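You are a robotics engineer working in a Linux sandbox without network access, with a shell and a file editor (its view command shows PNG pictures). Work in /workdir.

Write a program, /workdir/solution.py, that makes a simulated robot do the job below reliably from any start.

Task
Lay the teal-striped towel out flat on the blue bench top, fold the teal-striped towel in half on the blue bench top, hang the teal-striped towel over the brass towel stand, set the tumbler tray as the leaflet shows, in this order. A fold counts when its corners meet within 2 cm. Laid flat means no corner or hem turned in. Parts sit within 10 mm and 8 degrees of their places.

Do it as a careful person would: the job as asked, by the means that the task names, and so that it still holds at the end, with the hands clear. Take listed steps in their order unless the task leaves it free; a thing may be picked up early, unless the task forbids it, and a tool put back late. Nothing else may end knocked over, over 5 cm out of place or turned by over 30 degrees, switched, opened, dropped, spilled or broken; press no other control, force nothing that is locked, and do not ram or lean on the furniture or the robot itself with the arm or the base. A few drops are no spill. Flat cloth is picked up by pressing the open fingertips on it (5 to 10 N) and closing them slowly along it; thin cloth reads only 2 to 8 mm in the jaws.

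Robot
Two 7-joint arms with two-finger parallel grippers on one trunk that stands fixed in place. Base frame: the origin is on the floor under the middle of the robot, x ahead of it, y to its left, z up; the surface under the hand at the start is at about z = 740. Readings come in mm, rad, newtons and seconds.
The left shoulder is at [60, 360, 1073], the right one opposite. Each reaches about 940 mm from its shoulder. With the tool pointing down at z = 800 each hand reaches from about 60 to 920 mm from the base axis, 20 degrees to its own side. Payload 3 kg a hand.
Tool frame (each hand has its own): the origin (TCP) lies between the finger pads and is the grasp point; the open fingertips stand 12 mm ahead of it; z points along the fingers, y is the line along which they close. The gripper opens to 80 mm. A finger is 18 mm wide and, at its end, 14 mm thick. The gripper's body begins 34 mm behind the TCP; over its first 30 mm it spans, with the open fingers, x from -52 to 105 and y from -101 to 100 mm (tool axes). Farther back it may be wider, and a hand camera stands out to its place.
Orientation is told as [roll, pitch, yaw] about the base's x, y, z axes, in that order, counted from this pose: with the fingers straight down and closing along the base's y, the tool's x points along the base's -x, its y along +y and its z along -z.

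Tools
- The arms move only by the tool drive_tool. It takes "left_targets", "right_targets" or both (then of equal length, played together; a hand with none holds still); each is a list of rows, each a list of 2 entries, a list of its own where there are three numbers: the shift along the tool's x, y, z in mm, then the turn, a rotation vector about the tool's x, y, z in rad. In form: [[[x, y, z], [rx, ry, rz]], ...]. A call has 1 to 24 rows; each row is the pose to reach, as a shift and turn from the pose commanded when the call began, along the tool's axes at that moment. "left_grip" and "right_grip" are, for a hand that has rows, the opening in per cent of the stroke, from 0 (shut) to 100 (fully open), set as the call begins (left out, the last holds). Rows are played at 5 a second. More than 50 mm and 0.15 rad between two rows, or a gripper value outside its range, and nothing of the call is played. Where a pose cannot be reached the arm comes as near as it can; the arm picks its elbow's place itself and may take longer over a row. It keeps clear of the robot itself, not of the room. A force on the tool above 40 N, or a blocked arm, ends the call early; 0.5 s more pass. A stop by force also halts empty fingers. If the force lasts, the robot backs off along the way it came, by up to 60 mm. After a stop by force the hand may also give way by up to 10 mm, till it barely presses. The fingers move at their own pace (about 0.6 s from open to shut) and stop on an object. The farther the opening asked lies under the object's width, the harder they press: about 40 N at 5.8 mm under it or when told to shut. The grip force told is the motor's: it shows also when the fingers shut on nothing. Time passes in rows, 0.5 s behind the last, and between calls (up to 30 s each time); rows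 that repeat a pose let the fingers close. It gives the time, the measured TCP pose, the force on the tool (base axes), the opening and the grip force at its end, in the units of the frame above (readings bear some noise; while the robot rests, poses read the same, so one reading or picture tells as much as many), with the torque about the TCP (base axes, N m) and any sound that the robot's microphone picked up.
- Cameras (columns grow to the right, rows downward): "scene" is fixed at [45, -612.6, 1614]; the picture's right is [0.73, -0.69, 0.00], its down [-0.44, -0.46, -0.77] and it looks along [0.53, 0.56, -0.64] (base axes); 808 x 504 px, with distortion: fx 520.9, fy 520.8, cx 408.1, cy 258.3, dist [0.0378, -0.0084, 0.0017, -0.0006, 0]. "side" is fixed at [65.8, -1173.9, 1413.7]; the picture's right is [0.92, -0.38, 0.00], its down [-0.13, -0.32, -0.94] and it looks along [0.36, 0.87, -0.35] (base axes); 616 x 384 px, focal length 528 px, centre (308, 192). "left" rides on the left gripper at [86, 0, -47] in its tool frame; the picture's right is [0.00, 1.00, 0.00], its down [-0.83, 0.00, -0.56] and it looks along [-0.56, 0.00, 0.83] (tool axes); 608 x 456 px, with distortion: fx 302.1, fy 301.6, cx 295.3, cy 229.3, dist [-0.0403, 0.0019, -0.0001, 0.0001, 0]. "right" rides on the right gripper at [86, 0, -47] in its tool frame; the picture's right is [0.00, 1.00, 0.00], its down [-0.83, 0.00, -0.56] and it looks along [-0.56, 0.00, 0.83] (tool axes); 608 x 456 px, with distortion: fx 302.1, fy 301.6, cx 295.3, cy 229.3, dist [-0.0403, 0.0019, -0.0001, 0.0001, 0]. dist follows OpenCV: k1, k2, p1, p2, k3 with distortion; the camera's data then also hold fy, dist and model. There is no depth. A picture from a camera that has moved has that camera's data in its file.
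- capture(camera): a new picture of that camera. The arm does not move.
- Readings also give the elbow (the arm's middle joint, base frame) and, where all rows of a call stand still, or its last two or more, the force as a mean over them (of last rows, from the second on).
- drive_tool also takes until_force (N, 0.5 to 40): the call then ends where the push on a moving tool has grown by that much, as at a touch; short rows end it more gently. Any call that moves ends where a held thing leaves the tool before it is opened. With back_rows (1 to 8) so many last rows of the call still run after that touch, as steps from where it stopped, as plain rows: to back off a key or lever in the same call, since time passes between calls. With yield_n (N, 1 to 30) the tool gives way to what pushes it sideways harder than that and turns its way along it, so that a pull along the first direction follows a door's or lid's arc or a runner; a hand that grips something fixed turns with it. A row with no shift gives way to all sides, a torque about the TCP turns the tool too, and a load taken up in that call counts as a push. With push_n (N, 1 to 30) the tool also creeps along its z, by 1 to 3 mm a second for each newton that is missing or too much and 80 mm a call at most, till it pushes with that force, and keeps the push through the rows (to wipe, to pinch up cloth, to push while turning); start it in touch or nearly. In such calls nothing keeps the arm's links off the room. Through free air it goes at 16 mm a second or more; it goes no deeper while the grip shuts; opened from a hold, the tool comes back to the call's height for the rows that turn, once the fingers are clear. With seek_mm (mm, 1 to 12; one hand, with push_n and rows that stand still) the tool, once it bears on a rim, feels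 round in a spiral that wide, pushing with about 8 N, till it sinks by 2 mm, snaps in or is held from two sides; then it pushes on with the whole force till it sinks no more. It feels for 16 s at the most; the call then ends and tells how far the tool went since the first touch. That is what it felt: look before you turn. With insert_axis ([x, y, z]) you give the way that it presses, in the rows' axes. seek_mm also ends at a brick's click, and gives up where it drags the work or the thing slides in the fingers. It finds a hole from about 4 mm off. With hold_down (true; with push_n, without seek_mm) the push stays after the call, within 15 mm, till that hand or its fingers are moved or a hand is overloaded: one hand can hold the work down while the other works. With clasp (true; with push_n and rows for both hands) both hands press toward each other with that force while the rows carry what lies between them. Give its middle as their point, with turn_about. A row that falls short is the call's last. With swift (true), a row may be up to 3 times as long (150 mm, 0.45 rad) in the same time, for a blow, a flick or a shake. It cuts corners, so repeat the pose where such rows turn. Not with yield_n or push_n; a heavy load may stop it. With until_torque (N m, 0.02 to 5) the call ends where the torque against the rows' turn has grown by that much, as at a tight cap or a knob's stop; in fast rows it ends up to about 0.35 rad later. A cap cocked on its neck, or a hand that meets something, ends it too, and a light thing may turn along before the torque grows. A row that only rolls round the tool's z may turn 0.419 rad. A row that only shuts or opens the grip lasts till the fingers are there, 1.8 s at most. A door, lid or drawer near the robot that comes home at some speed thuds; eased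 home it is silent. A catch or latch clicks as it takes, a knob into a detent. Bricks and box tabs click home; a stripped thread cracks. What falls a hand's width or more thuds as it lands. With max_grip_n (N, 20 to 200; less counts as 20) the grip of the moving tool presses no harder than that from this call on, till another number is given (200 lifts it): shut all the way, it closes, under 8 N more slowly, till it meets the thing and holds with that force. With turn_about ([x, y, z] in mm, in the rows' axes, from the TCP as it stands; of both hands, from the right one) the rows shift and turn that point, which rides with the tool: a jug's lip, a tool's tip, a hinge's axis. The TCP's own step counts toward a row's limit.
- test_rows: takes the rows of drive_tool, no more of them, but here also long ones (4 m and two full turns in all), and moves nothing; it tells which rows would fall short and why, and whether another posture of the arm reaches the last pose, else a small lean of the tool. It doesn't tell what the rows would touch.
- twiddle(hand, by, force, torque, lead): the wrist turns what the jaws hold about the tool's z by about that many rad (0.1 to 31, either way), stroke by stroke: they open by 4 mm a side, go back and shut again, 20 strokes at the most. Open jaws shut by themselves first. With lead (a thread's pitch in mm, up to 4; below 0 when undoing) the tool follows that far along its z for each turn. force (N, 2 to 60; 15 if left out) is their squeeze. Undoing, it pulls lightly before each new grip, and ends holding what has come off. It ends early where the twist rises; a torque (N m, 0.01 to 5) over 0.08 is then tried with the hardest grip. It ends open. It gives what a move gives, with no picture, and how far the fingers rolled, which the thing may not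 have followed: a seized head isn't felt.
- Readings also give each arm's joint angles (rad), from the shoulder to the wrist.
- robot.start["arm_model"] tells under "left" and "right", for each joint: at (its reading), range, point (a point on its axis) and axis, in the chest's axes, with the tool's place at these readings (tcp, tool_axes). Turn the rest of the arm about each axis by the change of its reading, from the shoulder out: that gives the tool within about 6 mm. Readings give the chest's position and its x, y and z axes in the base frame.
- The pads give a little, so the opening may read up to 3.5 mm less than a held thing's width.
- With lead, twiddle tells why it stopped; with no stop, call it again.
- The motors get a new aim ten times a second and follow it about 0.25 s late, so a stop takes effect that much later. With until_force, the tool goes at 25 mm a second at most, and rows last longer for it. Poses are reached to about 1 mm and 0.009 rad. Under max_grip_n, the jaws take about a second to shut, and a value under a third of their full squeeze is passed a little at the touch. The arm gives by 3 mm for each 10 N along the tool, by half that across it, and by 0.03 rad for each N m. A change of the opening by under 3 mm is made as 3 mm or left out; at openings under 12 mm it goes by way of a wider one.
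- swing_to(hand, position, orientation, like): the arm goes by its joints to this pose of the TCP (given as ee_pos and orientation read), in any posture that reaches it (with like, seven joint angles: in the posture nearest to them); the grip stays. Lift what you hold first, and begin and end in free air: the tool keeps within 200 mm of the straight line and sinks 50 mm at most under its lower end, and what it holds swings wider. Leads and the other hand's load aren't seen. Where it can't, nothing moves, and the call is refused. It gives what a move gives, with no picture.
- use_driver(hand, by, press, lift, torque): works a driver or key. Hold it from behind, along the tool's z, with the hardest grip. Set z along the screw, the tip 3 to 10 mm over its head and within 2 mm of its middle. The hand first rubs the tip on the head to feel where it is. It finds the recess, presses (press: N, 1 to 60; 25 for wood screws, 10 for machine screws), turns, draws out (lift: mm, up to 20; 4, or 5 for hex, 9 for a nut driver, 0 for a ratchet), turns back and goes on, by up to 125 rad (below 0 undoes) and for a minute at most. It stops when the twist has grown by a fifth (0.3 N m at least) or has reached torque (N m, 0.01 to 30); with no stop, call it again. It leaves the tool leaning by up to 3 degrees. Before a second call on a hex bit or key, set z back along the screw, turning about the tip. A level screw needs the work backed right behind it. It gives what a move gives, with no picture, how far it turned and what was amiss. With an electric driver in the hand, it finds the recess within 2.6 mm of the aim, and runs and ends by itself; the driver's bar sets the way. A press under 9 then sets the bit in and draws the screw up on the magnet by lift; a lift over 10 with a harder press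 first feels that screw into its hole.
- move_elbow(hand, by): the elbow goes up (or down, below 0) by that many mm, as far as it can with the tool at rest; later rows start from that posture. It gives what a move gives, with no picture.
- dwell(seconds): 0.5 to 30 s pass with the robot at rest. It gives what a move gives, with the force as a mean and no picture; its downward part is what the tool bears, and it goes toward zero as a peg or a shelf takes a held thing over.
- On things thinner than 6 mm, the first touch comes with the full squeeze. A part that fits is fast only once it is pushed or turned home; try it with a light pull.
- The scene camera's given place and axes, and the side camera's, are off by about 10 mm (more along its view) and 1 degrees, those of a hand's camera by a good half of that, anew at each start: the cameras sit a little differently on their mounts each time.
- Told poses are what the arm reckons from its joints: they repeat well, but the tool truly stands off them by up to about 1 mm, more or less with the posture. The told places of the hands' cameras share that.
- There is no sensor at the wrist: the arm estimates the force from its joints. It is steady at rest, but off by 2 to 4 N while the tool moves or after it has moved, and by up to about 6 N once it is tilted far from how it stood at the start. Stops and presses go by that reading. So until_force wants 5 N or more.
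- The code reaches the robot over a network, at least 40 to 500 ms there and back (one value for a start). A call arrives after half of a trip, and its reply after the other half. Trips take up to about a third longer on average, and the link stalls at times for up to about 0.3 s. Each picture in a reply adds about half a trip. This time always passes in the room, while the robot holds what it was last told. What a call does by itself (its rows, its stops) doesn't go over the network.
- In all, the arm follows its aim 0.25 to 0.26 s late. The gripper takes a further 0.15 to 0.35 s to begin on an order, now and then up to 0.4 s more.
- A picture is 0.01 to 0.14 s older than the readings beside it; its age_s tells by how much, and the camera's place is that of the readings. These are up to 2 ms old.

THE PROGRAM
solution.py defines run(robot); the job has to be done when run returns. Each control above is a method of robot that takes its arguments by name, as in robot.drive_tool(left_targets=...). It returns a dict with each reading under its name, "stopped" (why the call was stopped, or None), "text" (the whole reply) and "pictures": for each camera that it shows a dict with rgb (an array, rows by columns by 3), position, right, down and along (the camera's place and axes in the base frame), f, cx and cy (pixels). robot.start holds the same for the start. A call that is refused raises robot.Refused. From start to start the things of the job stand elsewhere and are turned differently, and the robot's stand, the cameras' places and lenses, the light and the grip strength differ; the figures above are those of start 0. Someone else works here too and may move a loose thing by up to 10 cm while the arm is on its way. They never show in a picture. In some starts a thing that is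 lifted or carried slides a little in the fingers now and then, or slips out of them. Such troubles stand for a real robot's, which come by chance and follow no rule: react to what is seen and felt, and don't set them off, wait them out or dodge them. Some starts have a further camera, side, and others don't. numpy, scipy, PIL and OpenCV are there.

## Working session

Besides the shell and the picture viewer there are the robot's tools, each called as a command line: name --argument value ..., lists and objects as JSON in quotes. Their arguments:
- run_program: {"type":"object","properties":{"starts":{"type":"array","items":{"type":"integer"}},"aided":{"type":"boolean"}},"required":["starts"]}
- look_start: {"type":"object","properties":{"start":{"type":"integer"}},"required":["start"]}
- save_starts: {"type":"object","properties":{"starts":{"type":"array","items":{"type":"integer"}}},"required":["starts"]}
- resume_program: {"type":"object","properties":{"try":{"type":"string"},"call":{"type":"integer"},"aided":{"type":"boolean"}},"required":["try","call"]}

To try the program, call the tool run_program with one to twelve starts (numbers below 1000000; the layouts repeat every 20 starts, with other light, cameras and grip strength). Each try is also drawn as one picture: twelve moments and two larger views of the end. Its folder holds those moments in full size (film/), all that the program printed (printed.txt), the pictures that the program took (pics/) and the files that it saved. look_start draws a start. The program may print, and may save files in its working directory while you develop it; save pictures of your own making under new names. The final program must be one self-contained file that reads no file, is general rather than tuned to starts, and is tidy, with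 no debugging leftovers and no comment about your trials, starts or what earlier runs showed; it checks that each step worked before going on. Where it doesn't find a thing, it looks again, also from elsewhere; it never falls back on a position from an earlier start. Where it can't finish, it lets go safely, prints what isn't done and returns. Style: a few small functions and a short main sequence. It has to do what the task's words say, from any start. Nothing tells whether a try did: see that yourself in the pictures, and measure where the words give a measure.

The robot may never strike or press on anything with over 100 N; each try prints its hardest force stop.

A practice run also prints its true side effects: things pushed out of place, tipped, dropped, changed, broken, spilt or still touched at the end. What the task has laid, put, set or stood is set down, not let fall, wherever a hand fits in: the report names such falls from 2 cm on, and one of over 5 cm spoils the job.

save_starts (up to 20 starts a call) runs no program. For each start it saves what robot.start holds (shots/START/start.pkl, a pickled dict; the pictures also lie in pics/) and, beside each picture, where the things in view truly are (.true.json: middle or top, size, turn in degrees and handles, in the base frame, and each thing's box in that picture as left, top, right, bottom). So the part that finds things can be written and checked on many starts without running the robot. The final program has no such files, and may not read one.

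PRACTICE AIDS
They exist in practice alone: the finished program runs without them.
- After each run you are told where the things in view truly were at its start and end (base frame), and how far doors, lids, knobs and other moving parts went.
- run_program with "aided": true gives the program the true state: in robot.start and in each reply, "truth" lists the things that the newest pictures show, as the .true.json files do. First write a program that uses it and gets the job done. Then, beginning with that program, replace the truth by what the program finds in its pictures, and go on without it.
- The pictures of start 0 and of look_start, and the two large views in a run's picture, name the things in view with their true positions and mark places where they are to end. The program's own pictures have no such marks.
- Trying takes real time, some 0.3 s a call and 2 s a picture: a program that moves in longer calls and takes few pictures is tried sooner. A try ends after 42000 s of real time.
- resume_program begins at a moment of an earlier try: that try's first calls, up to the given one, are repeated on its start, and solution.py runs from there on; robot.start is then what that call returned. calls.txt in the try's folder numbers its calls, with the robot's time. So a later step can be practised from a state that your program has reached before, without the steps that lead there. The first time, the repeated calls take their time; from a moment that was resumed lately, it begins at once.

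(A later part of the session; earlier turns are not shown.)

```bash
cd /workdir && cat src/p3.py src/p4.py
```

```text
# ------------------------------------------------------------------ the survey

def stand_shape():
    feet = [ring(26, BENCH + 5) + [x, 0, 0] for x in (-RAIL_LENGTH / 2, RAIL_LENGTH / 2)]
    return np.concatenate([stand_points(24) + offset for offset in 9 * np.r_[np.eye(3), -np.eye(3)]] + feet)


def leaflet_shape(half_width):
    across, up = lattice(np.linspace(-half_width, half_width, 30), np.linspace(0, LEAFLET_HEIGHT, 18)).T
    return np.column_stack([up * LEAFLET_SLOPE, across, BENCH + up])


def rack_shape(slots):
    return np.concatenate([outline(40, 36, BENCH + 40), mat_arcs(slots, MAT_RADIUS)])


def tray_shape():
    return lattice(np.linspace(-100, 100, 14), np.linspace(-53, 53, 8), [BENCH + 9])


Thing = namedtuple("Thing", "model yaws shape")
THINGS = {"stand": Thing(stand_model(), range(-15, 16, 3), stand_shape()),
          "tray": Thing(tray_model(), range(0, 180, 10), tray_shape()),
          "rack": Thing(rack_model(SLOTS), range(-90, 90, 10), rack_shape(SLOTS)),
          "green": Thing(glass_model("green"), (0,), glass_points()),
          "brown": Thing(glass_model("brown"), (0,), glass_points())}

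SURVEY = [{"left": [viewpoint([520, 150], 560)], "right": [viewpoint([570, -300], 560)]},
          {"left": [viewpoint([600, 330], 520, 35, 25)], "right": [viewpoint([600, -380], 500, -35, 25)]},
          {"left": [viewpoint([620, 40], 480, -60, 32)], "right": [viewpoint([620, -200], 480, 60, 32)]}]


def bench_spots(cell):
    """Spots of the bench that are not behind the leaflet."""
    spots = lattice(np.arange(cell.front, cell.front + 520, 4), np.arange(-720, 620, 4))
    leaflet = cell.places["leaflet"]
    depth, across = ((spots - leaflet[:2]) @ unit(leaflet[2] + turn) for turn in (0, 90))
    return spots[(depth < 0) | (abs(across) > 220)]


def survey(cell):
    """Look over the bench, calibrate the hand cameras on it and find every thing but the towel."""
    shots = []
    aside = 40 * min(cell.setbacks, 1) * unit(100 * cell.setbacks)
    for paths in [None] + SURVEY:
        if paths:
            cell.move({hand: shifted(paths[hand], *aside) for hand in HANDS}, 80, hold=1)
        shots += [(hand, cell.picture(hand), cell.pose(hand)) for hand in HANDS]
    cell.mounts, points = calibrate([shot[:2] for shot in shots])
    cell.tints = {hand: bench_tint([View(picture) for _, picture, _ in shots[i::2]])
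                  for i, hand in enumerate(HANDS)}
    views = [View(picture, cell.mounts[hand]).classify(cell.tints[hand], pose, 80)
             for hand, picture, pose in shots]
    cell.front = find_front(views[2:4])
    leaflet, half_width = find_leaflet(points, cell.front)
    cell.shapes["leaflet"] = leaflet_shape(half_width)
    cell.note("leaflet", leaflet)
    for name, thing in THINGS.items():
        match = search(views, thing.model, bench_spots(cell), thing.yaws)[0]
        if match.score < 0.3:
            raise Setback("the %s was not found" % name)
        cell.note(name, match.place)
    cell.towel = free_middle(cell)
    return True


def free_middle(cell):
    """The middle of the free part of the bench, beside the stand."""
    return np.array([max(cell.front + 130, 380), cell.places["stand"][1] - 310, 0])


def recheck(cell, view):
    """Follow up loose things that a view shows to have been moved."""
    for name in ("tray", "rack", "green", "brown"):
        thing, place = THINGS[name], cell.places[name]
        if score([view], thing.model.cues, place) < 0.3:
            match = search([view], thing.model, around(place, 120, 4), thing.yaws)[0]
            if match.score > 0.55:
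                cell.note(name, match.place)


def overview(cell, xy, distance=470):
    """The left camera's view of a spot from above, with the right arm and the fingers out of its way."""
    cell.park("right")
    ways = [[viewpoint(xy, distance - less, yaw, tilt, 10)]
            for less in (0, 60) for yaw in (0, -30) for tilt in np.roll((15, 22, 8), cell.setbacks)]
    cell.go("left", ways, 0, "look at the towel")
    cell.relax("left")
    view = cell.look("left")
    recheck(cell, view)
    return view


def peek(cell, hand, xy):
    """A hand camera's close view of a spot, from that hand's side."""
    ways = [[viewpoint(xy, distance, -SIDE[hand] * yaw, 24)] for distance in (300, 380) for yaw in (75, 45, 105, 15)]
    cell.go(hand, ways, 0, "look at the towel")
    return cell.look(hand)


# ------------------------------------------------------------ handling cloth

# A place of the towel to pinch: how it looks, the hand's yaw against the place's, the fingers'
# opening before the pinch, how far the hand moves along the place's x while they shut, and the
# least thickness that they must then hold.
Grasp = namedtuple("Grasp", "model place turn opening drag least", defaults=(36, 0, 2))
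# One hand's way as it trails the towel toward its own side: y, height and the hand's pitch.
TRAIL = [(-130, 570, -45), (130, 320, -15), (160, 100, 0)]
SKIM = 1.8                                 # fingertips would jar on the bare bench, and stay this far over it


def both(place, along, z, gap, left=(0, 0), right=(0, 0)):
    """Poses of both hands, `gap` apart across a place's x, cameras outward, with (roll, pitch)."""
    spots = put([[along, gap / 2, z], [along, -gap / 2, z]], place)
    return np.array([[*spots[0], *left, place[2] - 90], [*spots[1], *right, place[2] + 90]])


def split(waypoints, names=HANDS):
    return dict(zip(names, np.swapaxes(waypoints, 0, 1)))


def held(cell):
    """The place midway between the hands, and the gap between them."""
    left, right = cell.poses()[:, :2]
    return np.array([*(left + right) / 2, wrap(bearing(left - right) - 90)]), np.linalg.norm(left - right)


def path_room(cell, waypoints, opening=20):
    paths = split(between(waypoints, 30))
    return min(cell.clearance(hand, paths[hand], opening, ["tray", "gripper"]) for hand in HANDS)


def carry(cell, waypoints, step=30, least=1, **options):
    """Move both hands, which must still hold the towel afterwards."""
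    touched = cell.move(split(waypoints), step=step, **options)
    if min(map(cell.width, HANDS)) < least:
        raise Setback("the towel slipped out of the fingers")
    return touched


def approach(hand, place, turn=0, pitch=0):
    """The hand's way down to cloth that lies at a place, ending just over it."""
    height = CLOTH + 9 * abs(np.sin(np.radians(pitch)))
    tips = hand_pose(place, height, wrap(place[2] + turn, MID_YAW[hand]), pitch)
    return np.array([backed_off(tips, distance) for distance in (112, 50, 17)])


def tip_height(pose, opening):
    """How far the lower fingertip is above the bench."""
    return pose[2] - abs(axes_of(pose)[2]) @ [9, opening / 2 + 14, 12] - BENCH


def press(cell, hand, shifts, opening, force, **options):
    """Move the fingertips by these shifts, pressed straight down unless the bench is bare under
    them. One jolt, as they meet something hard, is let pass."""
    pose = cell.pose(hand)
    path = {hand: [shifted(pose, *shift) for shift in shifts]}
    if tip_height(pose, cell.width(hand)) > SKIM + 1:
        options.update(push_n=force, insert_axis=(-axes_of(pose)[2]).tolist())
    with suppress(Setback):
        return cell.move(path, opening, **options)
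    cell.move(path, opening, **options)


def touch_down(cell, hand, way, opening, force):
    """Follow an approach, slowly at its end, until the fingertips press on what lies there."""
    lowest = shifted(way[2], dz=SKIM - tip_height(way[2], opening))
    cell.move({hand: way[1:2]})
    cell.move({hand: [way[2], lowest]}, step=3, until_force=10)
    DEBUG(cell, "touch %.1f" % tip_height(cell.pose(hand), cell.width(hand)), cell.pose(hand)[3:5])
    press(cell, hand, [(0, 0)], opening, force, hold=1)


def relocate(view, grasp, span):
    place, fit = locate([view], grasp.model, grasp.place, span, 24)
    if fit < 0.5:
        raise Setback("the towel is not where it was seen")
    return grasp._replace(place=place)


def inward(view, place):
    """The direction from a place at the towel's edge to its bulk."""
    circle = ring(40, CLOTH)
    return unit(bearing(shown([view], "cloth", circle + [*place[:2], 0]) @ circle))


def close_on(cell, hand, way, grasp, force):
    """Go down to the cloth and shut the fingers along it; tells whether they hold it."""
    drag = grasp.drag * unit(grasp.place[2])
    touch_down(cell, hand, way, grasp.opening, force)
    press(cell, hand, [drag], 0, force, step=6, hold=3, max_grip_n=200)
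    if cell.width(hand) > grasp.least:
        cell.pinching.add(hand)
        return True
    DEBUG(cell, "missed", hand, cell.pose(hand), grasp.place, cell.width(hand))
    if cell.width(hand) > 1:               # too little: spread out again what was gathered
        press(cell, hand, [-drag], grasp.opening, 7, step=6, hold=2)
    cell.move({hand: [backed_off(cell.pose(hand), 40)]}, grasp.opening)
    return False


def pinch(cell, hand, grasp, pitches=(0, 10, 20, 30), twists=(0, 20, -20)):
    """Pinch the cloth after a close look at it. A leaning hand takes it farther from its edge;
    so does one that has missed, which also presses harder."""
    misses = 0
    for _ in range(6):
        ways = [approach(hand, grasp.place, grasp.turn + twist, pitch) for twist in twists for pitch in pitches]
        way = cell.go(hand, ways, grasp.opening, "pinch the towel", enough=12)
        view = cell.look(hand)
        expected, grasp = grasp.place, relocate(view, grasp, 30)
        dx, dy, turn = grasp.place - expected
        if np.hypot(dx, dy) < 12 and abs(turn) < 15:
            way = shifted(way, *((3 * misses + 7 * ramp(way[0, 4], 10, 30)) * inward(view, grasp.place)))
            if close_on(cell, hand, way + [dx, dy, 0, 0, 0, turn], grasp, 12 if misses else 10):
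                return
            misses += 1
    raise Setback("the fingers did not catch the towel")


def slide(cell, hand, strokes, opening, force=7, step=12, turns=(0, -25, 25, -65, 65, -105, 105), over=()):
    """Press the fingertips on something flat and draw them along the first stroke that has room."""
    def way(stroke, turn, pitch):
        downs = [approach(hand, [*spot, MID_YAW[hand]], turn, pitch) for spot in stroke]
        return np.array([*downs[0], *(down[-1] for down in downs[1:]), downs[-1][0]])

    ways = [way(stroke, turn, pitch) for stroke in strokes for turn in turns for pitch in (0, 15, 30, 42)]
    way = cell.go(hand, ways, opening, "slide it", over, 10)
    touch_down(cell, hand, way, opening, force)
    press(cell, hand, (way[3:-1] - way[2])[:, :2], opening, force, step=step)
    cell.move({hand: way[-1:]})


def pinch_loose(cell, hand, grasp):
    """Pinch cloth that lies loosely, along either thread; if the hand has no room, draw the cloth clear."""
    for _ in range(3):
        with suppress(OutOfReach):
            return pinch(cell, hand, grasp, twists=(0, 90, -90, 20, -20, 70, -70))
        shift = 50 * unit(bearing(free_middle(cell) + [40, 0, 0] - grasp.place))
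        spots = put([[along, 0, 0] for along in range(0, 126, 25)], grasp.place)[:, :2]
        slide(cell, hand, [(spot, spot + shift) for spot in spots], 0)
        grasp = grasp._replace(place=grasp.place + [*shift, 0])
    raise Setback("there is no room to pinch the towel")


def release(cell, outward, names=HANDS):
    """Let go of corners so that they fall outward, and rise."""
    away = shifted(cell.poses(names), *(22 * outward))
    cell.pinching -= set(names)
    with suppress(OutOfReach):
        cell.move(split([away], names), 44, step=5)
        cell.move(split([shifted(away, dz=35)], names))


def trail(cell, hand):
    """Let the towel hang from one hand and lay it across the bench, its lowest corner first."""
    side, cell.towel = SIDE[hand], free_middle(cell)
    cell.park(OTHER[hand])
    way = [hand_pose(cell.towel[:2] + [0, side * y], BENCH + z, -90 * side, pitch) for y, z, pitch in TRAIL]
    if cell.pose(hand)[2] < BENCH + 90:
        cell.move({hand: [backed_off(cell.pose(hand), 90)]})
    cell.move({hand: cell.route(hand, way) or way[:1]}, step=30, hold=4)
    cell.move({hand: way[1:]}, step=20)


def put_down(cell, names):
    """Lower the cloth in these hands to the bench and let go of it."""
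    poses = cell.poses(names)
    poses[:, 2] = CLOTH + 28
    cell.move(split([poses], names), step=5, until_force=8)
    release(cell, -unit(0), names)


def lay_down(cell):
    """After a setback: lay what the hands still hold of the towel on the free part of the bench."""
    names = [hand for hand in HANDS if hand in cell.pinching and cell.width(hand) > 1]
    if not names:
        return
    heights = cell.poses(names)[:, 2] - BENCH
    if heights.max() > 120 and len(names) == 1:
        trail(cell, names[0])
    elif heights.max() > 120:
        cell.towel, gap = free_middle(cell), min(held(cell)[1], 300)
        with suppress(OutOfReach):
            cell.move(split([shifted(cell.poses(), dz=max(400 - heights.min(), 0))]), step=25)
        cell.move(split([both(cell.towel, 120, BENCH + 400, gap), both(cell.towel, -30, BENCH + 100, gap)]), step=25)
    put_down(cell, names)


# ------------------------------------------------------------ laying it flat

# The towel's own frame has x across it and y along it. Its corners by their signs:
CORNERS = NEAR_LEFT, NEAR_RIGHT, FAR_LEFT, FAR_RIGHT = (-1, 1), (-1, -1), (1, 1), (1, -1)
HALF_TOWEL = np.array([TOWEL_WIDTH, TOWEL_LENGTH]) / 2
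HEM_GAP, EDGE_GAP = 2 * (HALF_TOWEL - INSET)  # between the corners' pinch points
BLUNT = 12                                 # a corner that lacks more of its tip is turned in
# The hands' way as they lay the towel down toward the robot: x in its frame, z and their lean back.
LAY = [(185, 1030, 20), (145, 1002, 20), (20, 885, 10), (-75, 800, 0), (-103, 772, 0)]
# The opened fingers' shifts after that, which brush the edge flat: in x, inward and in z.
SWEEP = [(-25, 4, -8), (-52, 7, -10), (-28, 7, 35)]


def side_of(corner):
    return -corner[0] * corner[1]


def find_corner(view, make_model, corner, middle, span=240):
    """The best match for one corner of a towel that lies round a spot, if possible with its hem aside."""
    guess = np.array([*(middle[:2] + [0, 100 * corner[1]]), -90 * corner[1] - 12])
    for turn in (32, 80):
        match = locate([view], make_model(side_of(corner)), guess, span, turn)
        if match.score > 0.6:
            break
    return match


def slack(spots):
    """For each corner and each other one, the shift away from it that a flat towel calls for."""
    flat = np.array(CORNERS) * (HALF_TOWEL - INSET)
    spans = spots[:, None] - spots
    lengths = np.linalg.norm(spans, axis=2)
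    short = np.maximum(np.linalg.norm(flat[:, None] - flat, axis=2) - lengths, 0)
    return spans * (short / np.maximum(lengths, 1))[..., None]


def bluntness(view, place, side):
    """How much is missing from the tip of a corner that ought to be square."""
    ticks = np.arange(-18, 60, 1.5)
    points = put(patch(side, ticks, ticks), place)
    mask = (shown([view], "cloth", points) > 0.5).reshape(len(ticks), -1)
    parts = cv2.connectedComponents(cv2.morphologyEx(mask.astype(np.uint8), cv2.MORPH_CLOSE, None))[1].ravel()
    cloth = points[parts == np.bincount(parts, mask.ravel()).argmax(), :2]
    u, v = (cloth @ -unit(place[2] + turn + np.arange(-20, 21, 4)) for turn in (0, 90 * side))
    return (u.max(0) + v.max(0) - (u + v).max(0)).min()


def bench_room(cell, places, without=()):
    """How far the flat towel, at each place, keeps from the things on the bench and from its edge."""
    points = cell.obstacles(without)
    offsets = points[None, points[:, 2] < BENCH + 45, :2] - places[:, None, :2]
    local = np.stack([(offsets * unit(places[:, 2] + turn).T[:, None]).sum(-1) for turn in (0, 90)], -1)
    to_edge = put(outline(*HALF_TOWEL, 0, 2), places)[..., 0].min(1) - cell.front
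    return np.minimum(box_distance(local, -HALF_TOWEL, HALF_TOWEL).min(1), to_edge)


def lay_path(cell, place, gap=434):
    """The left hand leans away from the rail, the right one from its own shoulder, as far as needed."""
    left, right = both(place, LAY[-1][0], 0, gap)[:, :2]
    left_pitch = np.interp(cell.places["stand"][1] - left[1], [75, 92, 112, 132], [45, 35, 20, 0])
    right_pitch = np.interp(apart(right, SHOULDER["right"]), [250, 320], [30, 0])
    return [both(place, along, z, gap, (lean, left_pitch), (-lean, right_pitch)) for along, z, lean in LAY]


def sweep_path(poses):
    left, right = poses
    return [np.array([shifted(left, dx, -dy, dz), shifted(right, dx, dy, dz)]) for dx, dy, dz in SWEEP]


def plan_flat(cell, lift):
    """The place to lay the towel, between the stand and the other things. After a lift by its
    diagonal, the end next to the stand must leave room for a hand."""
    def path(place):
        poses = lay_path(cell, place)
        away = [shifted(poses[-1], -22, 0, dz) for dz in (0, 35)]
        return poses + (sweep_path(poses[-1]) if lift == "edge" else away)
    beside = cell.places["stand"][1] - TOWEL_LENGTH / 2
    places = lattice(cell.front + np.arange(170, 275, 10), beside - np.arange(50, 150, 5), [0])
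    cramp = np.linalg.norm(places[:, :2] - [130, 220] - SHOULDER["right"][:2], axis=1)
    merit = (0.5 * np.minimum(bench_room(cell, places), 25) + np.minimum(bench_room(cell, places, ["tray"]), 15)
             + 0.2 * np.minimum(cramp, 290) - 0.05 * places[:, 0] - 0.05 * abs(places[:, 1] - beside + 90)
             - (lift == "diagonal") * 5 * np.maximum(places[:, 1] - beside + 85, 0))
    return choose(places[np.argsort(-merit)], lambda place: path_room(cell, path(place)),
                  lambda place: cell.reaches(split(path(place))), "lay the towel out", enough=8)


def bare_right_corner(cell, spot):
    """The grasp at the towel's right corner, which is drawn out if pleats lie on it."""
    for tries_left in (2, 1, 0):
        view = peek(cell, "right", spot)
        place, fit = find_corner(view, tip_model, NEAR_RIGHT, spot[:2] + [0, 140], 160)
        if fit < 0.5:
            raise Setback("the towel's second corner does not show")
        tip = put(patch(-1, [18], [1]), place)[0, :2]
        spot = np.maximum(tip + 45 * unit(place[2] + 90), [cell.front + 12, -np.inf])
        if not tries_left or score([view], [stripe_cue(-1, (20, 28, 36, 44))], place) > 0.25:
            return Grasp(tip_model(-1), place, 0)
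        slide(cell, "right", [(tip, spot)], 0, turns=place[2] - MID_YAW["right"] + np.array([-90, -65, 90, 0]))


def take_near_edge(cell, view, middle):
    """Pinch the left corner and draw it aside, out of the right hand's way; pinch the right corner."""
    left, right = (find_corner(view, tip_model, corner, middle) for corner in (NEAR_LEFT, NEAR_RIGHT))
    if left.score < 0.5:
        raise Setback("no corner of the towel shows")
    pinch_loose(cell, "left", Grasp(tip_model(1), left.place, 0))
    y = cell.places["stand"][1] - 145
    distinct = right.score > 0.6 and apart(right.place, left.place) > 60
    other = right.place if distinct else np.array([cell.front + 100, y - 300])
    x = max(left.place[0], 340, other[0] + np.sqrt(max(250 ** 2 - (y - other[1]) ** 2, 0)))
    cell.move({"left": [backed_off(cell.pose("left"), 40), hand_pose([x, y], BENCH + 90, -90)]}, step=25)
    pinch(cell, "right", bare_right_corner(cell, other))


def spread(cell, place):
    """Lift the towel by the two ends in the hands, stretch it and lay it down at a place."""
    clear = np.array([backed_off(pose, 60) for pose in cell.poses()])
    aside = min(cell.places["stand"][1] - 150 - clear[0, 1], 0)
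    high = np.array([hand_pose([np.clip(x, 380, 680), y + aside], max(z, BENCH + 280), yaw)
                     for x, y, z, _, _, yaw in clear])
    past_rail = clear + (high - clear) * [0.4, 0.8, 0.4, 0.4, 0.4, 0]
    carry(cell, [clear, past_rail, high, both(place, 100, BENCH + 380, np.clip(held(cell)[1], 250, 390))])
    taut = carry(cell, [both(place, 100, BENCH + 380, 442)], step=5, until_force=10)
    if held(cell)[1] < 340:
        raise Setback("the hands hold too short a piece of the towel")
    path = lay_path(cell, place, held(cell)[1] - 10 * taut - 4)
    carry(cell, path[:1], hold=2)
    carry(cell, path[1:], step=20)


def sweep_off(cell):
    """Let go of an edge that was pinched from its far side, and would stay turned in."""
    poses = cell.poses()
    *brush, up = sweep_path(poses)
    cell.move(split([poses]), max(map(cell.width, HANDS)) + 12, hold=2)
    cell.pinching.clear()
    cell.move(split(brush), step=6)
    cell.move(split([up]), 44)


def end_grasp(place, turn=0):
    return Grasp(end_model(), place, turn, 44)


def fetch(cell):
    """Look for the towel all along the bench, and draw it toward the free part."""
    middle = free_middle(cell)
    for aside in (310, 0, -310):
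        view = overview(cell, middle + [40, aside, 0])
        spots = [place[:2] for place, fit in search([view], heap_model(), bench_spots(cell), count=12) if fit > 0.8]
        if spots:
            cell.towel = np.array([*np.median(spots, 0), 0])
            shift = np.clip(apart(middle, cell.towel), 30, 200) * unit(bearing(middle - cell.towel))
            slide(cell, "left", [(spot, spot + shift) for spot in sorted(spots, key=lambda spot: -spot @ shift)], 0)
            cell.towel = middle
            return


def take_any_end(cell, view):
    """Pinch whatever sticks out of the heap; tells with which hand."""
    for place, fit in search([view], end_model(), bench_spots(cell)[::3], range(0, 360, 20), 4):
        hand = "left" if place[1] > 60 else "right"
        if fit > 0.5:
            with suppress(Setback):
                cell.park(OTHER[hand])
                pinch(cell, hand, end_grasp(place, wrap(place[2], MID_YAW[hand], 180) - place[2]))
                return hand
    fetch(cell)
    raise Setback("no end of the towel could be taken")


def take_lowest_corner(cell, hand):
    """Trail the towel from the other hand, and pinch the corner that hung lowest."""
    trail(cell, OTHER[hand])
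    guess = np.array([*(cell.towel[:2] + [0, 110 * SIDE[hand]]), -90 * SIDE[hand]])
    place, fit = locate([peek(cell, hand, guess)], end_model(), guess, 150, 60)
    if fit < 0.5:
        raise Setback("the towel's end does not show")
    pinch_loose(cell, hand, end_grasp(place))


def take_diagonal(cell, view):
    """Get two opposite corners of any heap into the hands. Spread by them, the towel bares a long edge."""
    hand = take_any_end(cell, view)
    take_lowest_corner(cell, OTHER[hand])
    put_down(cell, [hand])
    take_lowest_corner(cell, hand)


def stripe_shown(view, place, side):
    """How many pixels show of the broad stripe that begins near a corner."""
    parts = cv2.connectedComponents((view.maps["teal"] > 0.5).astype(np.uint8))[1]
    pixels = view.pixels(put(patch(side, range(56, 84, 3)), place))
    columns, rows = np.clip(pixels, 0, np.flip(parts.shape) - 1).astype(int).T
    return max((np.sum(parts == part) for part in set(parts[rows, columns]) - {0}), default=0)


def follow_edge(view, place, side):
    """Trace the shade along the long edge that begins at a corner. Gives the share of the edge
    that shows, and roughly the place of the corner at its other end."""
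    along, across = np.arange(80, EDGE_GAP, 3), np.arange(-60, 160, 1.5)
    points = put(patch(side, along, across), place).reshape(len(along), -1, 3)
    light = np.nan_to_num(view.read(view.logs(), points)[..., 2])
    steps = ramp(np.roll(light, -3, 1) - light, 0.015, 0.06) * np.roll(shown([view], "cloth", points), -4, 1)
    sums = np.where(abs(across) < 9, 0, -np.inf)
    for row in steps:
        sums = np.maximum(sums, maximum_filter1d(sums, 3) - 0.15) + row
    bend = side * bearing([EDGE_GAP, across[sums.argmax()]])
    end = place[:2] + (EDGE_GAP - 10) * unit(place[2] + bend)
    return sums.max() / len(along), np.array([*end, place[2] + 1.5 * bend + 180])


def find_long_edge(cell, view):
    """The left and right grasp at a long edge with an open corner, if there is one. The more
    shows of the edge and of its corners' broad stripes, the less lies on top of it."""
    edges, least = [], 0.88 if cell.lifts[-2:] == 2 * ["edge"] else 0.5
    for side, ahead in itertools.product((1, -1), (-90, 90)):
        yaws = ahead + np.arange(-54, 55, 6)
        for place, fit in search([view], corner_model(side, 2.2), bench_spots(cell), yaws, 2):
            share, guess = follow_edge(view, place, side)
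            corner = locate([view], corner_model(-side, 2.2), guess, 50, 36)
            end = locate([view], end_model(), guess, 70, 48)
            square = corner.score > 0.7
            if share > least and fit > 0.55 and (square or end.score > 0.55):
                second = Grasp(tip_model(-side), corner.place, 0) if square else end_grasp(end.place)
                stripes = (fit * stripe_shown(view, place, side)
                           + square * corner.score * stripe_shown(view, corner.place, -side))
                doubt = 1 if square or side * ahead > 0 else 4     # on the robot's side it may be a mere crease
                grasps = [Grasp(tip_model(side), place, 0), second]
                edges.append((stripes * share ** 8 / doubt, grasps[::-np.sign(ahead)]))
    return max(edges, key=lambda edge: edge[0])[1] if edges else None


def untuck(cell, spots, index, size):
    """Stroke the towel inward beside a corner that is turned under, so that it rolls out, and back."""
    inward = unit(cell.towel[2] + bearing(-np.array(CORNERS[index])))
    tip = spots[index ^ 1] + spots[index ^ 2] - spots[index ^ 3] - INSET * np.sqrt(2) * inward
    starts = [tip + (1.5 * size + extra) * inward for extra in (38, 60, 90)]
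    slide(cell, HANDS[index % 2], [(start, start + (2 * size + 25) * inward, start) for start in starts], 0)


def smooth(cell, hand, spot, pull):
    """Draw a corner outward until the ridge behind it is gone, pressing as near it as there is room."""
    shift, along = pull * (1 + 6 / np.linalg.norm(pull)), unit(bearing(pull))
    shift[0] = max(shift[0], cell.front + 15 - spot[0])
    aside = unit(wrap(bearing(pull) + 90, bearing(cell.towel[:2] - spot), 180))
    starts = [spot + off * aside - back * along for off in (0, 25, 50, 80) for back in (0, 15, 30, 60)]
    slide(cell, hand, [(start, start + shift) for start in starts], 0)


def slide_clear(cell, place):
    """Draw the flat towel off what it lies on, as far as the stand allows; tells whether it did."""
    shifts = lattice(range(-20, 21, 5), range(0, 81, 5), [0])
    room = bench_room(cell, place + shifts)
    free = bench_room(cell, place + shifts, set(cell.bodies) - {"stand"}) > 6
    best = np.argmax(np.minimum(room, 6) - 0.05 * np.linalg.norm(shifts, axis=1) + 100 * free)
    needed = bench_room(cell, place[None])[0] < min(-4, room[best] - 12)
    if needed:
        spots = put([[0, along, 0] for along in (215, 190, 160)], place)[:, :2]
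        slide(cell, "left", [(spot, spot + shifts[best, :2]) for spot in spots], 70)
    return needed


def touch_up(cell, spots, blunt):
    """Tells whether an outspread towel lies quite flat and free; if not, mends its worst flaw."""
    cell.towel = np.array([*spots.mean(0), bearing(np.array(CORNERS)[:, 1] @ spots) - 90])
    short = np.linalg.norm(slack(spots), axis=2)
    pulls = slack(spots)[range(4), short.argmax(1)]
    overhang = cell.front + INSET - 2 - spots[:2, 0]
    if overhang.max() > 0:
        worst = overhang.argmax()
        return smooth(cell, HANDS[worst], spots[worst + 2], np.array([overhang[worst] + 12, 0]))
    worst = blunt.argmax()
    if blunt[worst] > BLUNT:
        return untuck(cell, spots, worst, max(blunt[worst], short[worst].max()))
    if short.max() < 10:
        return not slide_clear(cell, cell.towel)
    room = np.linalg.norm(cell.obstacles()[:, None, :2] - spots - pulls, axis=2).min(0)
    merit = short.sum(1) + np.minimum(room, 50) - [0, 0, 5, 5] - 1000 * (short.max(1) < 10)
    worst = merit.argmax()
    return smooth(cell, HANDS[worst % 2], spots[worst], pulls[worst])


def lay_anew(cell, view):
    """Lift the towel and lay it down: an untouched heap by its two near corners, any other by a
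    long edge or, if none shows or that has not helped, by a diagonal."""
    untouched = not cell.lifts and cell.setbacks < 2
    edge = not untouched and cell.lifts[-5:] != 5 * ["edge"] and find_long_edge(cell, view)
    lift = "corners" if untouched else "edge" if edge else "diagonal"
    place, cell.touch_ups = plan_flat(cell, lift), 0
    if untouched:
        take_near_edge(cell, view, cell.towel)
    cell.lifts.append(lift)
    if lift == "diagonal":
        take_diagonal(cell, view)
    for hand, grasp in zip(HANDS, edge or ()):
        pinch_loose(cell, hand, grasp)
    cell.towel = place
    spread(cell, place)
    return sweep_off(cell) if edge else release(cell, -unit(0))


def flat_step(cell):
    """Tells whether the towel lies flat; if not, does the next thing toward that."""
    view = overview(cell, cell.towel)
    places, fits = map(np.array, zip(*(find_corner(view, corner_model, corner, cell.towel) for corner in CORNERS)))
    short = np.linalg.norm(slack(places[:, :2]), axis=2)
    DEBUG(cell, 'flat', np.round(fits, 2).tolist(), short.max(1), places[:, :2].ravel())
    if fits.min() > 0.45 and short.max() < (90 if cell.touch_ups < 6 else 10):
        blunt = np.array([bluntness(view, place, side_of(corner)) for place, corner in zip(places, CORNERS)])
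        DEBUG(cell, 'blunt', blunt)
        edge_turned_under = max(short[0, 2], short[1, 3]) > 30 + 2 * blunt.max()
        corner_stays_under = blunt.max() > BLUNT and cell.touch_ups > 2
        if not (edge_turned_under or corner_stays_under):
            cell.touch_ups += 1
            with suppress(OutOfReach):
                return touch_up(cell, places[:, :2], blunt)
    return lay_anew(cell, view)
```

```bash
cd /workdir && sed -n 338,385p src/p1.py; cat src/p5.py
```

```text
    """An upper corner of the fold, whose hem may be rippled where it was held."""
    across = (4, 14, 30, 50, 70)
    hem = "cloth", patch(side, (4, 9), across), patch(side, (-4, -9), across)
    cues = [hem, edge_cues(side, 2.2)[1], stripe_cue(side, across)]
    return corner_model(side)._replace(cues=[(material, on + [0, 0, 6], off + [0, 0, 6]) for material, on, off in cues])


def tip_model(side):
    """A corner that sticks out of a heap, however bent; a pleat has more cloth beside it."""
    free = "cloth", patch(side, (6, 20, 34), (3, 7)), patch(side, (-8, 6, 20, 34), (-14, -22, -32))
    striped = "striped", patch(side, (22, 42, 60), [6]), None
    return Model("striped", patch(side, [55], [8])[0], edge_cues(side) + [free, striped])


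def end_model():
    """Any end that sticks out of a heap, against its x."""
    beside = np.r_[ring(30, CLOTH, range(60, 301, 20)), ring(42, CLOTH, range(120, 241, 20))]
    return Model("striped", [20, 0, CLOTH], [("cloth", lattice((-16, -8, 4, 20), (-3, 3), [CLOTH]), beside)])


def heap_model():
    """Any spot well inside the towel and near its stripes."""
    return Model("striped", [0, 0, CLOTH], [("cloth", ring(12, CLOTH), None), ("striped", ring(6, CLOTH), None)])


def crease_model(side):
    """An end of the fold's crease; it is pinched farther in than a corner, to catch both layers."""
    deeper = np.array([CREASE_INSET - INSET, -4 * side, 0])
    cues = [(material, on - deeper, off - deeper) for material, on, off in edge_cues(side, 2.2, CLOTH + 6)]
    return Model("cloth", [0, 0, CLOTH + 8], cues)


def shown(views, material, points):
    """How much each point looks like a material, as a mean over the views that see it."""
    values = np.array([view.read(view.maps[material], points) for view in views])
    seen = ~np.isnan(values)
    return np.where(seen, values, 0).sum(0) / np.maximum(seen.sum(0), min(len(views), 2))


def score(views, cues, places):
    """From 0 to 1; every cue has to fit for a high score."""
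    def level(material, points):
        return 0 if points is None else shown(views, material, put(points, places)).mean(-1)
    contrasts = [level(material, on) - level(material, off) for material, on, off in cues]
    return (np.mean(contrasts, axis=0) + np.min(contrasts, axis=0)) / 2


def refine(views, cues, place, turn):


# ---------------------------------------------------------------- folding it

# The hands' way as they lift the hem: the shares of their shift and turn, least x, z, the share of their lean.
TURN = [(0, 0.1, 400, 850, 0.7), (0.1, 0.3, 430, 910, 0), (0.6, 0.6, 430, 1170, 0), (1, 1, 430, 1235, 0)]
# The hands' way (x from the lower hem, z) as they lay the towel away from the robot and fold it back.
FOLD = [(-45, 1235), (-40, 1212), (50, 1186), (100, 1146), (280, 980)]
FOLD_BACK = [(215, 930), (115, 860)]
FOLD_END = [(56, 800), (32, 774)]
OVERLAP = np.array([-4, -1, -1.4])         # the upper layer has the longer way round the rail
GIVE_WAY = np.array([6, 20, 45, -18, 0, 0])  # the left hand leans out of the right arm's way


def find_hem(cell):
    """The grasps at the two corners of the flat towel's right hem."""
    guess = put([[0, -160, 0]], cell.towel)[0]
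    view = overview(cell, guess, 420)
    near, far = (find_corner(view, corner_model, corner, guess, 200) for corner in (NEAR_RIGHT, FAR_RIGHT))
    if min(near.score, far.score) < 0.45 or abs(apart(near.place, far.place) - HEM_GAP) > 45:
        raise Setback("the towel's hem was not found")
    yaw = bearing(far.place - near.place)
    cell.towel = np.array([*(near.place + far.place)[:2] / 2 + (HALF_TOWEL[1] - INSET) * unit(yaw + 90), yaw])
    return Grasp(corner_model(-1), near.place, -90, drag=16), Grasp(corner_model(1), far.place, 90)


def hem_shift(cell, near, far):
    """The least slide of the towel that gives both hands room at its hem; None if it needs none."""
    def room(shift):
        left = approach("left", near.place + shift, near.turn)
        right = approach("right", far.place + shift, far.turn, 10)
        return min(cell.clearance("left", [*left, left[-1] + GIVE_WAY], near.opening, ["gripper"]),
                   cell.clearance("right", right, far.opening, ["gripper"]))
    back = np.linspace(0, np.clip(near.place[0] - cell.front - 15, 0, 120), 9)
    shifts = lattice(-back, range(0, 221, 20), [0])
    rooms = np.array([room(shift) for shift in shifts])
    best = np.argmax(np.minimum(rooms, 25) - 0.02 * np.linalg.norm(shifts, axis=1))
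    return shifts[best, :2] if rooms[0] < min(12, rooms[best] - 5) else None


def turn_path(cell, place):
    """Lift the towel by its hem and turn it until the hem faces the robot."""
    start, end = held(cell)[0], np.array([*put([[FOLD[0][0], 0, 0]], place)[0, :2], place[2]])
    leans = cell.poses()[:, 3:5]
    waypoints = []
    for moved, turned, least_x, z, lean in TURN:
        middle = start + (end - start) * [moved, moved, turned]
        middle[0] = max(middle[0], least_x)
        waypoints.append(both(middle, 0, z, HEM_GAP - 12, *leans * lean))
    return waypoints + fold_path(place)[:1]


def fold_path(place, steps=FOLD):
    return [both(place, along, z, HEM_GAP - 5) for along, z in steps]


def plan_fold(cell):
    """The place for the middle of the lower hem, with room to pinch the crease later."""
    def path(place):
        return fold_path(place, FOLD + FOLD_BACK + [(10, BENCH + 30), (220, BENCH + 20)])
    places = lattice(max(cell.front + 30, 280) + np.arange(0, 81, 20),
                     cell.places["stand"][1] - np.array([295, 275, 315, 335]), [0])
    return choose(places, lambda place: path_room(cell, path(place), 66),
                  lambda place: cell.reaches(split(turn_path(cell, place) + fold_path(place))), "fold the towel")


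def hem_corners(views, make_model, hem, span):
    """The grasps at the left and right corner of a hem that faces the robot, each from its own view."""
    guesses = put([[INSET, HEM_GAP / 2, hem[2]], [INSET, -HEM_GAP / 2, hem[2]]], hem)
    return [relocate(view, Grasp(make_model(side), guess, 90 * side), span)
            for view, side, guess in zip(views, (-1, 1), guesses)]


def spots_of(grasps):
    return np.array([grasp.place[:2] for grasp in grasps])


def hem_place(grasps):
    left, right = spots_of(grasps)
    yaw = bearing(left - right) - 90
    return np.array([*((left + right) / 2 - INSET * unit(yaw)), yaw])


def lay_lower_half(cell):
    """Lay the lower half of the held towel down, anew if its hem is not straight; gives its corners."""
    for _ in range(3):
        hem = plan_fold(cell)
        carry(cell, turn_path(cell, hem), hold=4)
        carry(cell, fold_path(hem), step=42)
        cell.raise_elbow("left")
        carry(cell, fold_path(hem, FOLD_BACK), step=20)
        views = [cell.look(hand) for hand in HANDS]
        with suppress(Setback):
            lower = hem_corners(views, corner_model, hem, 60)
            blunt = [bluntness(view, grasp.place, side) for view, grasp, side in zip(views, lower, (-1, 1))]
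            gap = np.linalg.norm(np.subtract(*spots_of(lower)))
            DEBUG(cell, "lower", hem, hem_place(lower), np.array(blunt), gap.round())
            if max(blunt) < BLUNT and abs(gap - HEM_GAP) < 15:
                return lower
    raise Setback("a corner of the hem stays turned in")


def fold_over(cell):
    """Fold the held hem onto the other, whose corners are noted before they get covered."""
    cell.lower_corners = None
    lower = lay_lower_half(cell)
    cell.towel = hem_place(lower)
    carry(cell, fold_path(cell.towel + OVERLAP, FOLD_END), step=15)
    cell.lower_corners = spots_of(lower)
    release(cell, -unit(cell.towel[2]))


def upper_corners(cell):
    """A view of the folded towel, and the grasps at its two upper corners."""
    view = overview(cell, put([[100, 0, 0]], cell.towel)[0], 380 + 40 * (cell.setbacks % 3))
    return view, hem_corners([view, view], upper_model, cell.towel, 120)


def refold(cell, upper):
    for hand, grasp in zip(HANDS, upper):
        pinch(cell, hand, grasp._replace(model=corner_model(-SIDE[hand])))
    fold_over(cell)


def check_fold(cell):
    """Tells whether the corners of the fold meet; if not, folds it anew."""
    upper = upper_corners(cell)[1]
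    DEBUG(cell, "fold error", (spots_of(upper) - cell.lower_corners).ravel(), cell.towel)
    if np.linalg.norm(spots_of(upper) - cell.lower_corners, axis=1).max() < 15:
        return True
    return refold(cell, upper)


def fold_step(cell):
    """Tells whether the towel lies folded hem to hem; if not, does the next thing toward that."""
    if cell.lower_corners is not None:
        return check_fold(cell)
    near, far = find_hem(cell)
    shift = hem_shift(cell, near, far)
    if shift is not None:
        spot = put([[0, -110, 0]], cell.towel)[0, :2]
        cell.towel = cell.towel + [*shift, 0]
        return slide(cell, "left", [(spot, spot + shift)], 70)
    pinch(cell, "left", near, (0, 10))
    cell.move({"left": [cell.pose("left") + GIVE_WAY]})
    cell.raise_elbow("left")
    pinch(cell, "right", far, (10, 0, 20))
    return fold_over(cell)


# ---------------------------------------------------------------- hanging it

# The cloth's way over the rail: how far on its near side (-y), z, the turn against the rail and
# the share of the left hand's lean.
DRAPE = [(140, 1180, 0, 0), (-36, 1180, 5, 0), (-36, 1090, 5, 0), (-16, 1018, 0, 0.15),
         (20, 1006, 0, 0.4), (48, 976, 0, 0.75), (54, 938, 0, 1)]


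def drape_path(cell, gap, lean, roll):
    """Poses in which the cloth leaves both hands' fingertips along one line. At a far stand
    the hands lean away from the robot, for reach."""
    stand = cell.places["stand"]
    far = ramp(stand[0], 560, 710)
    waypoints = []
    for aside, z, turn, share in DRAPE:
        place = put([[-15 * far, -aside, stand[2] - 90 + turn]], stand)[0]
        poses = both(place, 0, z, gap, (-lean * share, far * (20 - 10 * share)), (roll, 0))
        poses[1, 5] -= 20 * far
        waypoints.append(np.array([backed_off(pose, 20) for pose in poses]))
    return waypoints


def hang_path(cell, lean, roll):
    """Lift the towel by its crease, turn it along the rail, drape it and draw back."""
    start, gap = held(cell)
    drape = drape_path(cell, gap - 4, lean, roll)
    lift = both(start, -30, 950, gap - 2)
    end = np.array([*drape[0][:, :2].mean(0), -90])
    turn = [both(start + (end - start) * [1, moved, turned], -20, z, gap - 4, *drape[0][:, 3:5] * turned)
            for moved, turned, z in ((0.2, 0.3, 1100), (0.5, 0.65, 1170))]
    return [lift] + turn + drape + [np.array([backed_off(pose, 70) for pose in drape[-1]])]


def lift_to_rail(cell):
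    """Bring the held towel across the rail, the right hand leaning no more than its reach calls
    for; gives the rest of the way."""
    rolls = (32, 45, 60, 75) if apart(cell.places["stand"], SHOULDER["right"]) < 985 else (75,)
    first = 0
    for path in [hang_path(cell, lean, roll) for roll in rolls for lean in (32, 42, 24)]:
        if cell.reaches(split(path[first:])):
            with suppress(OutOfReach):
                carry(cell, path[first:4], least=5, hold=3)
                carry(cell, path[4:5], step=20, least=5, hold=4)
                return path[5:]
            first = 3
    raise OutOfReach("there is no room to hang the towel")


def hangs(cell):
    """Whether the towel covers the rail and none of it lies on the bench beside the stand."""
    stand = cell.places["stand"]
    view = overview(cell, stand, 560)
    on = lattice(range(-100, 101, 20), (-5, 0, 5), [RAIL + 10])
    off = lattice(range(-120, 121, 20), (-130, -90, 90), [CLOTH])
    DEBUG(cell, "hangs %.2f" % score([view], [("cloth", on, off)], stand))
    return score([view], [("cloth", on, off)], stand) > 0.7


def crease_ends(view, hem):
    """The grasps at the left and right end of the crease; None if it is so crumpled that the
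    towel would hang out of balance."""
    along = TOWEL_LENGTH / 2 - CREASE_INSET
    guesses = put([[along, side * HEM_GAP / 2, hem[2] + 180] for side in (1, -1)], hem)
    ends = [relocate(view, Grasp(crease_model(side), guess, 90 * side, 66, 26, 6.5), 60)
            for side, guess in zip((1, -1), guesses)]
    return ends if min((spots_of(ends) - hem[:2]) @ unit(hem[2])) > along - 18 else None


def hang_step(cell):
    """Take the folded towel by its crease, drape it over the rail and tell whether it hangs there."""
    view, upper = upper_corners(cell)
    cell.towel = hem_place(upper)
    ends = crease_ends(view, cell.towel)
    if not ends:
        refold(cell, upper)
        return persist(cell, fold_step, setbacks=3)
    for hand, grasp in zip(HANDS, ends):
        pinch(cell, hand, grasp)
    *drape, back = lift_to_rail(cell)
    DEBUG(cell, "carried", cell.width("left"), cell.width("right"), cell.pose("right"))
    carry(cell, drape, step=20)
    cell.move(split(drape[-1:]), 40, hold=4)
    cell.pinching.clear()
    cell.move(split([back]), step=15)
    return hangs(cell)
```

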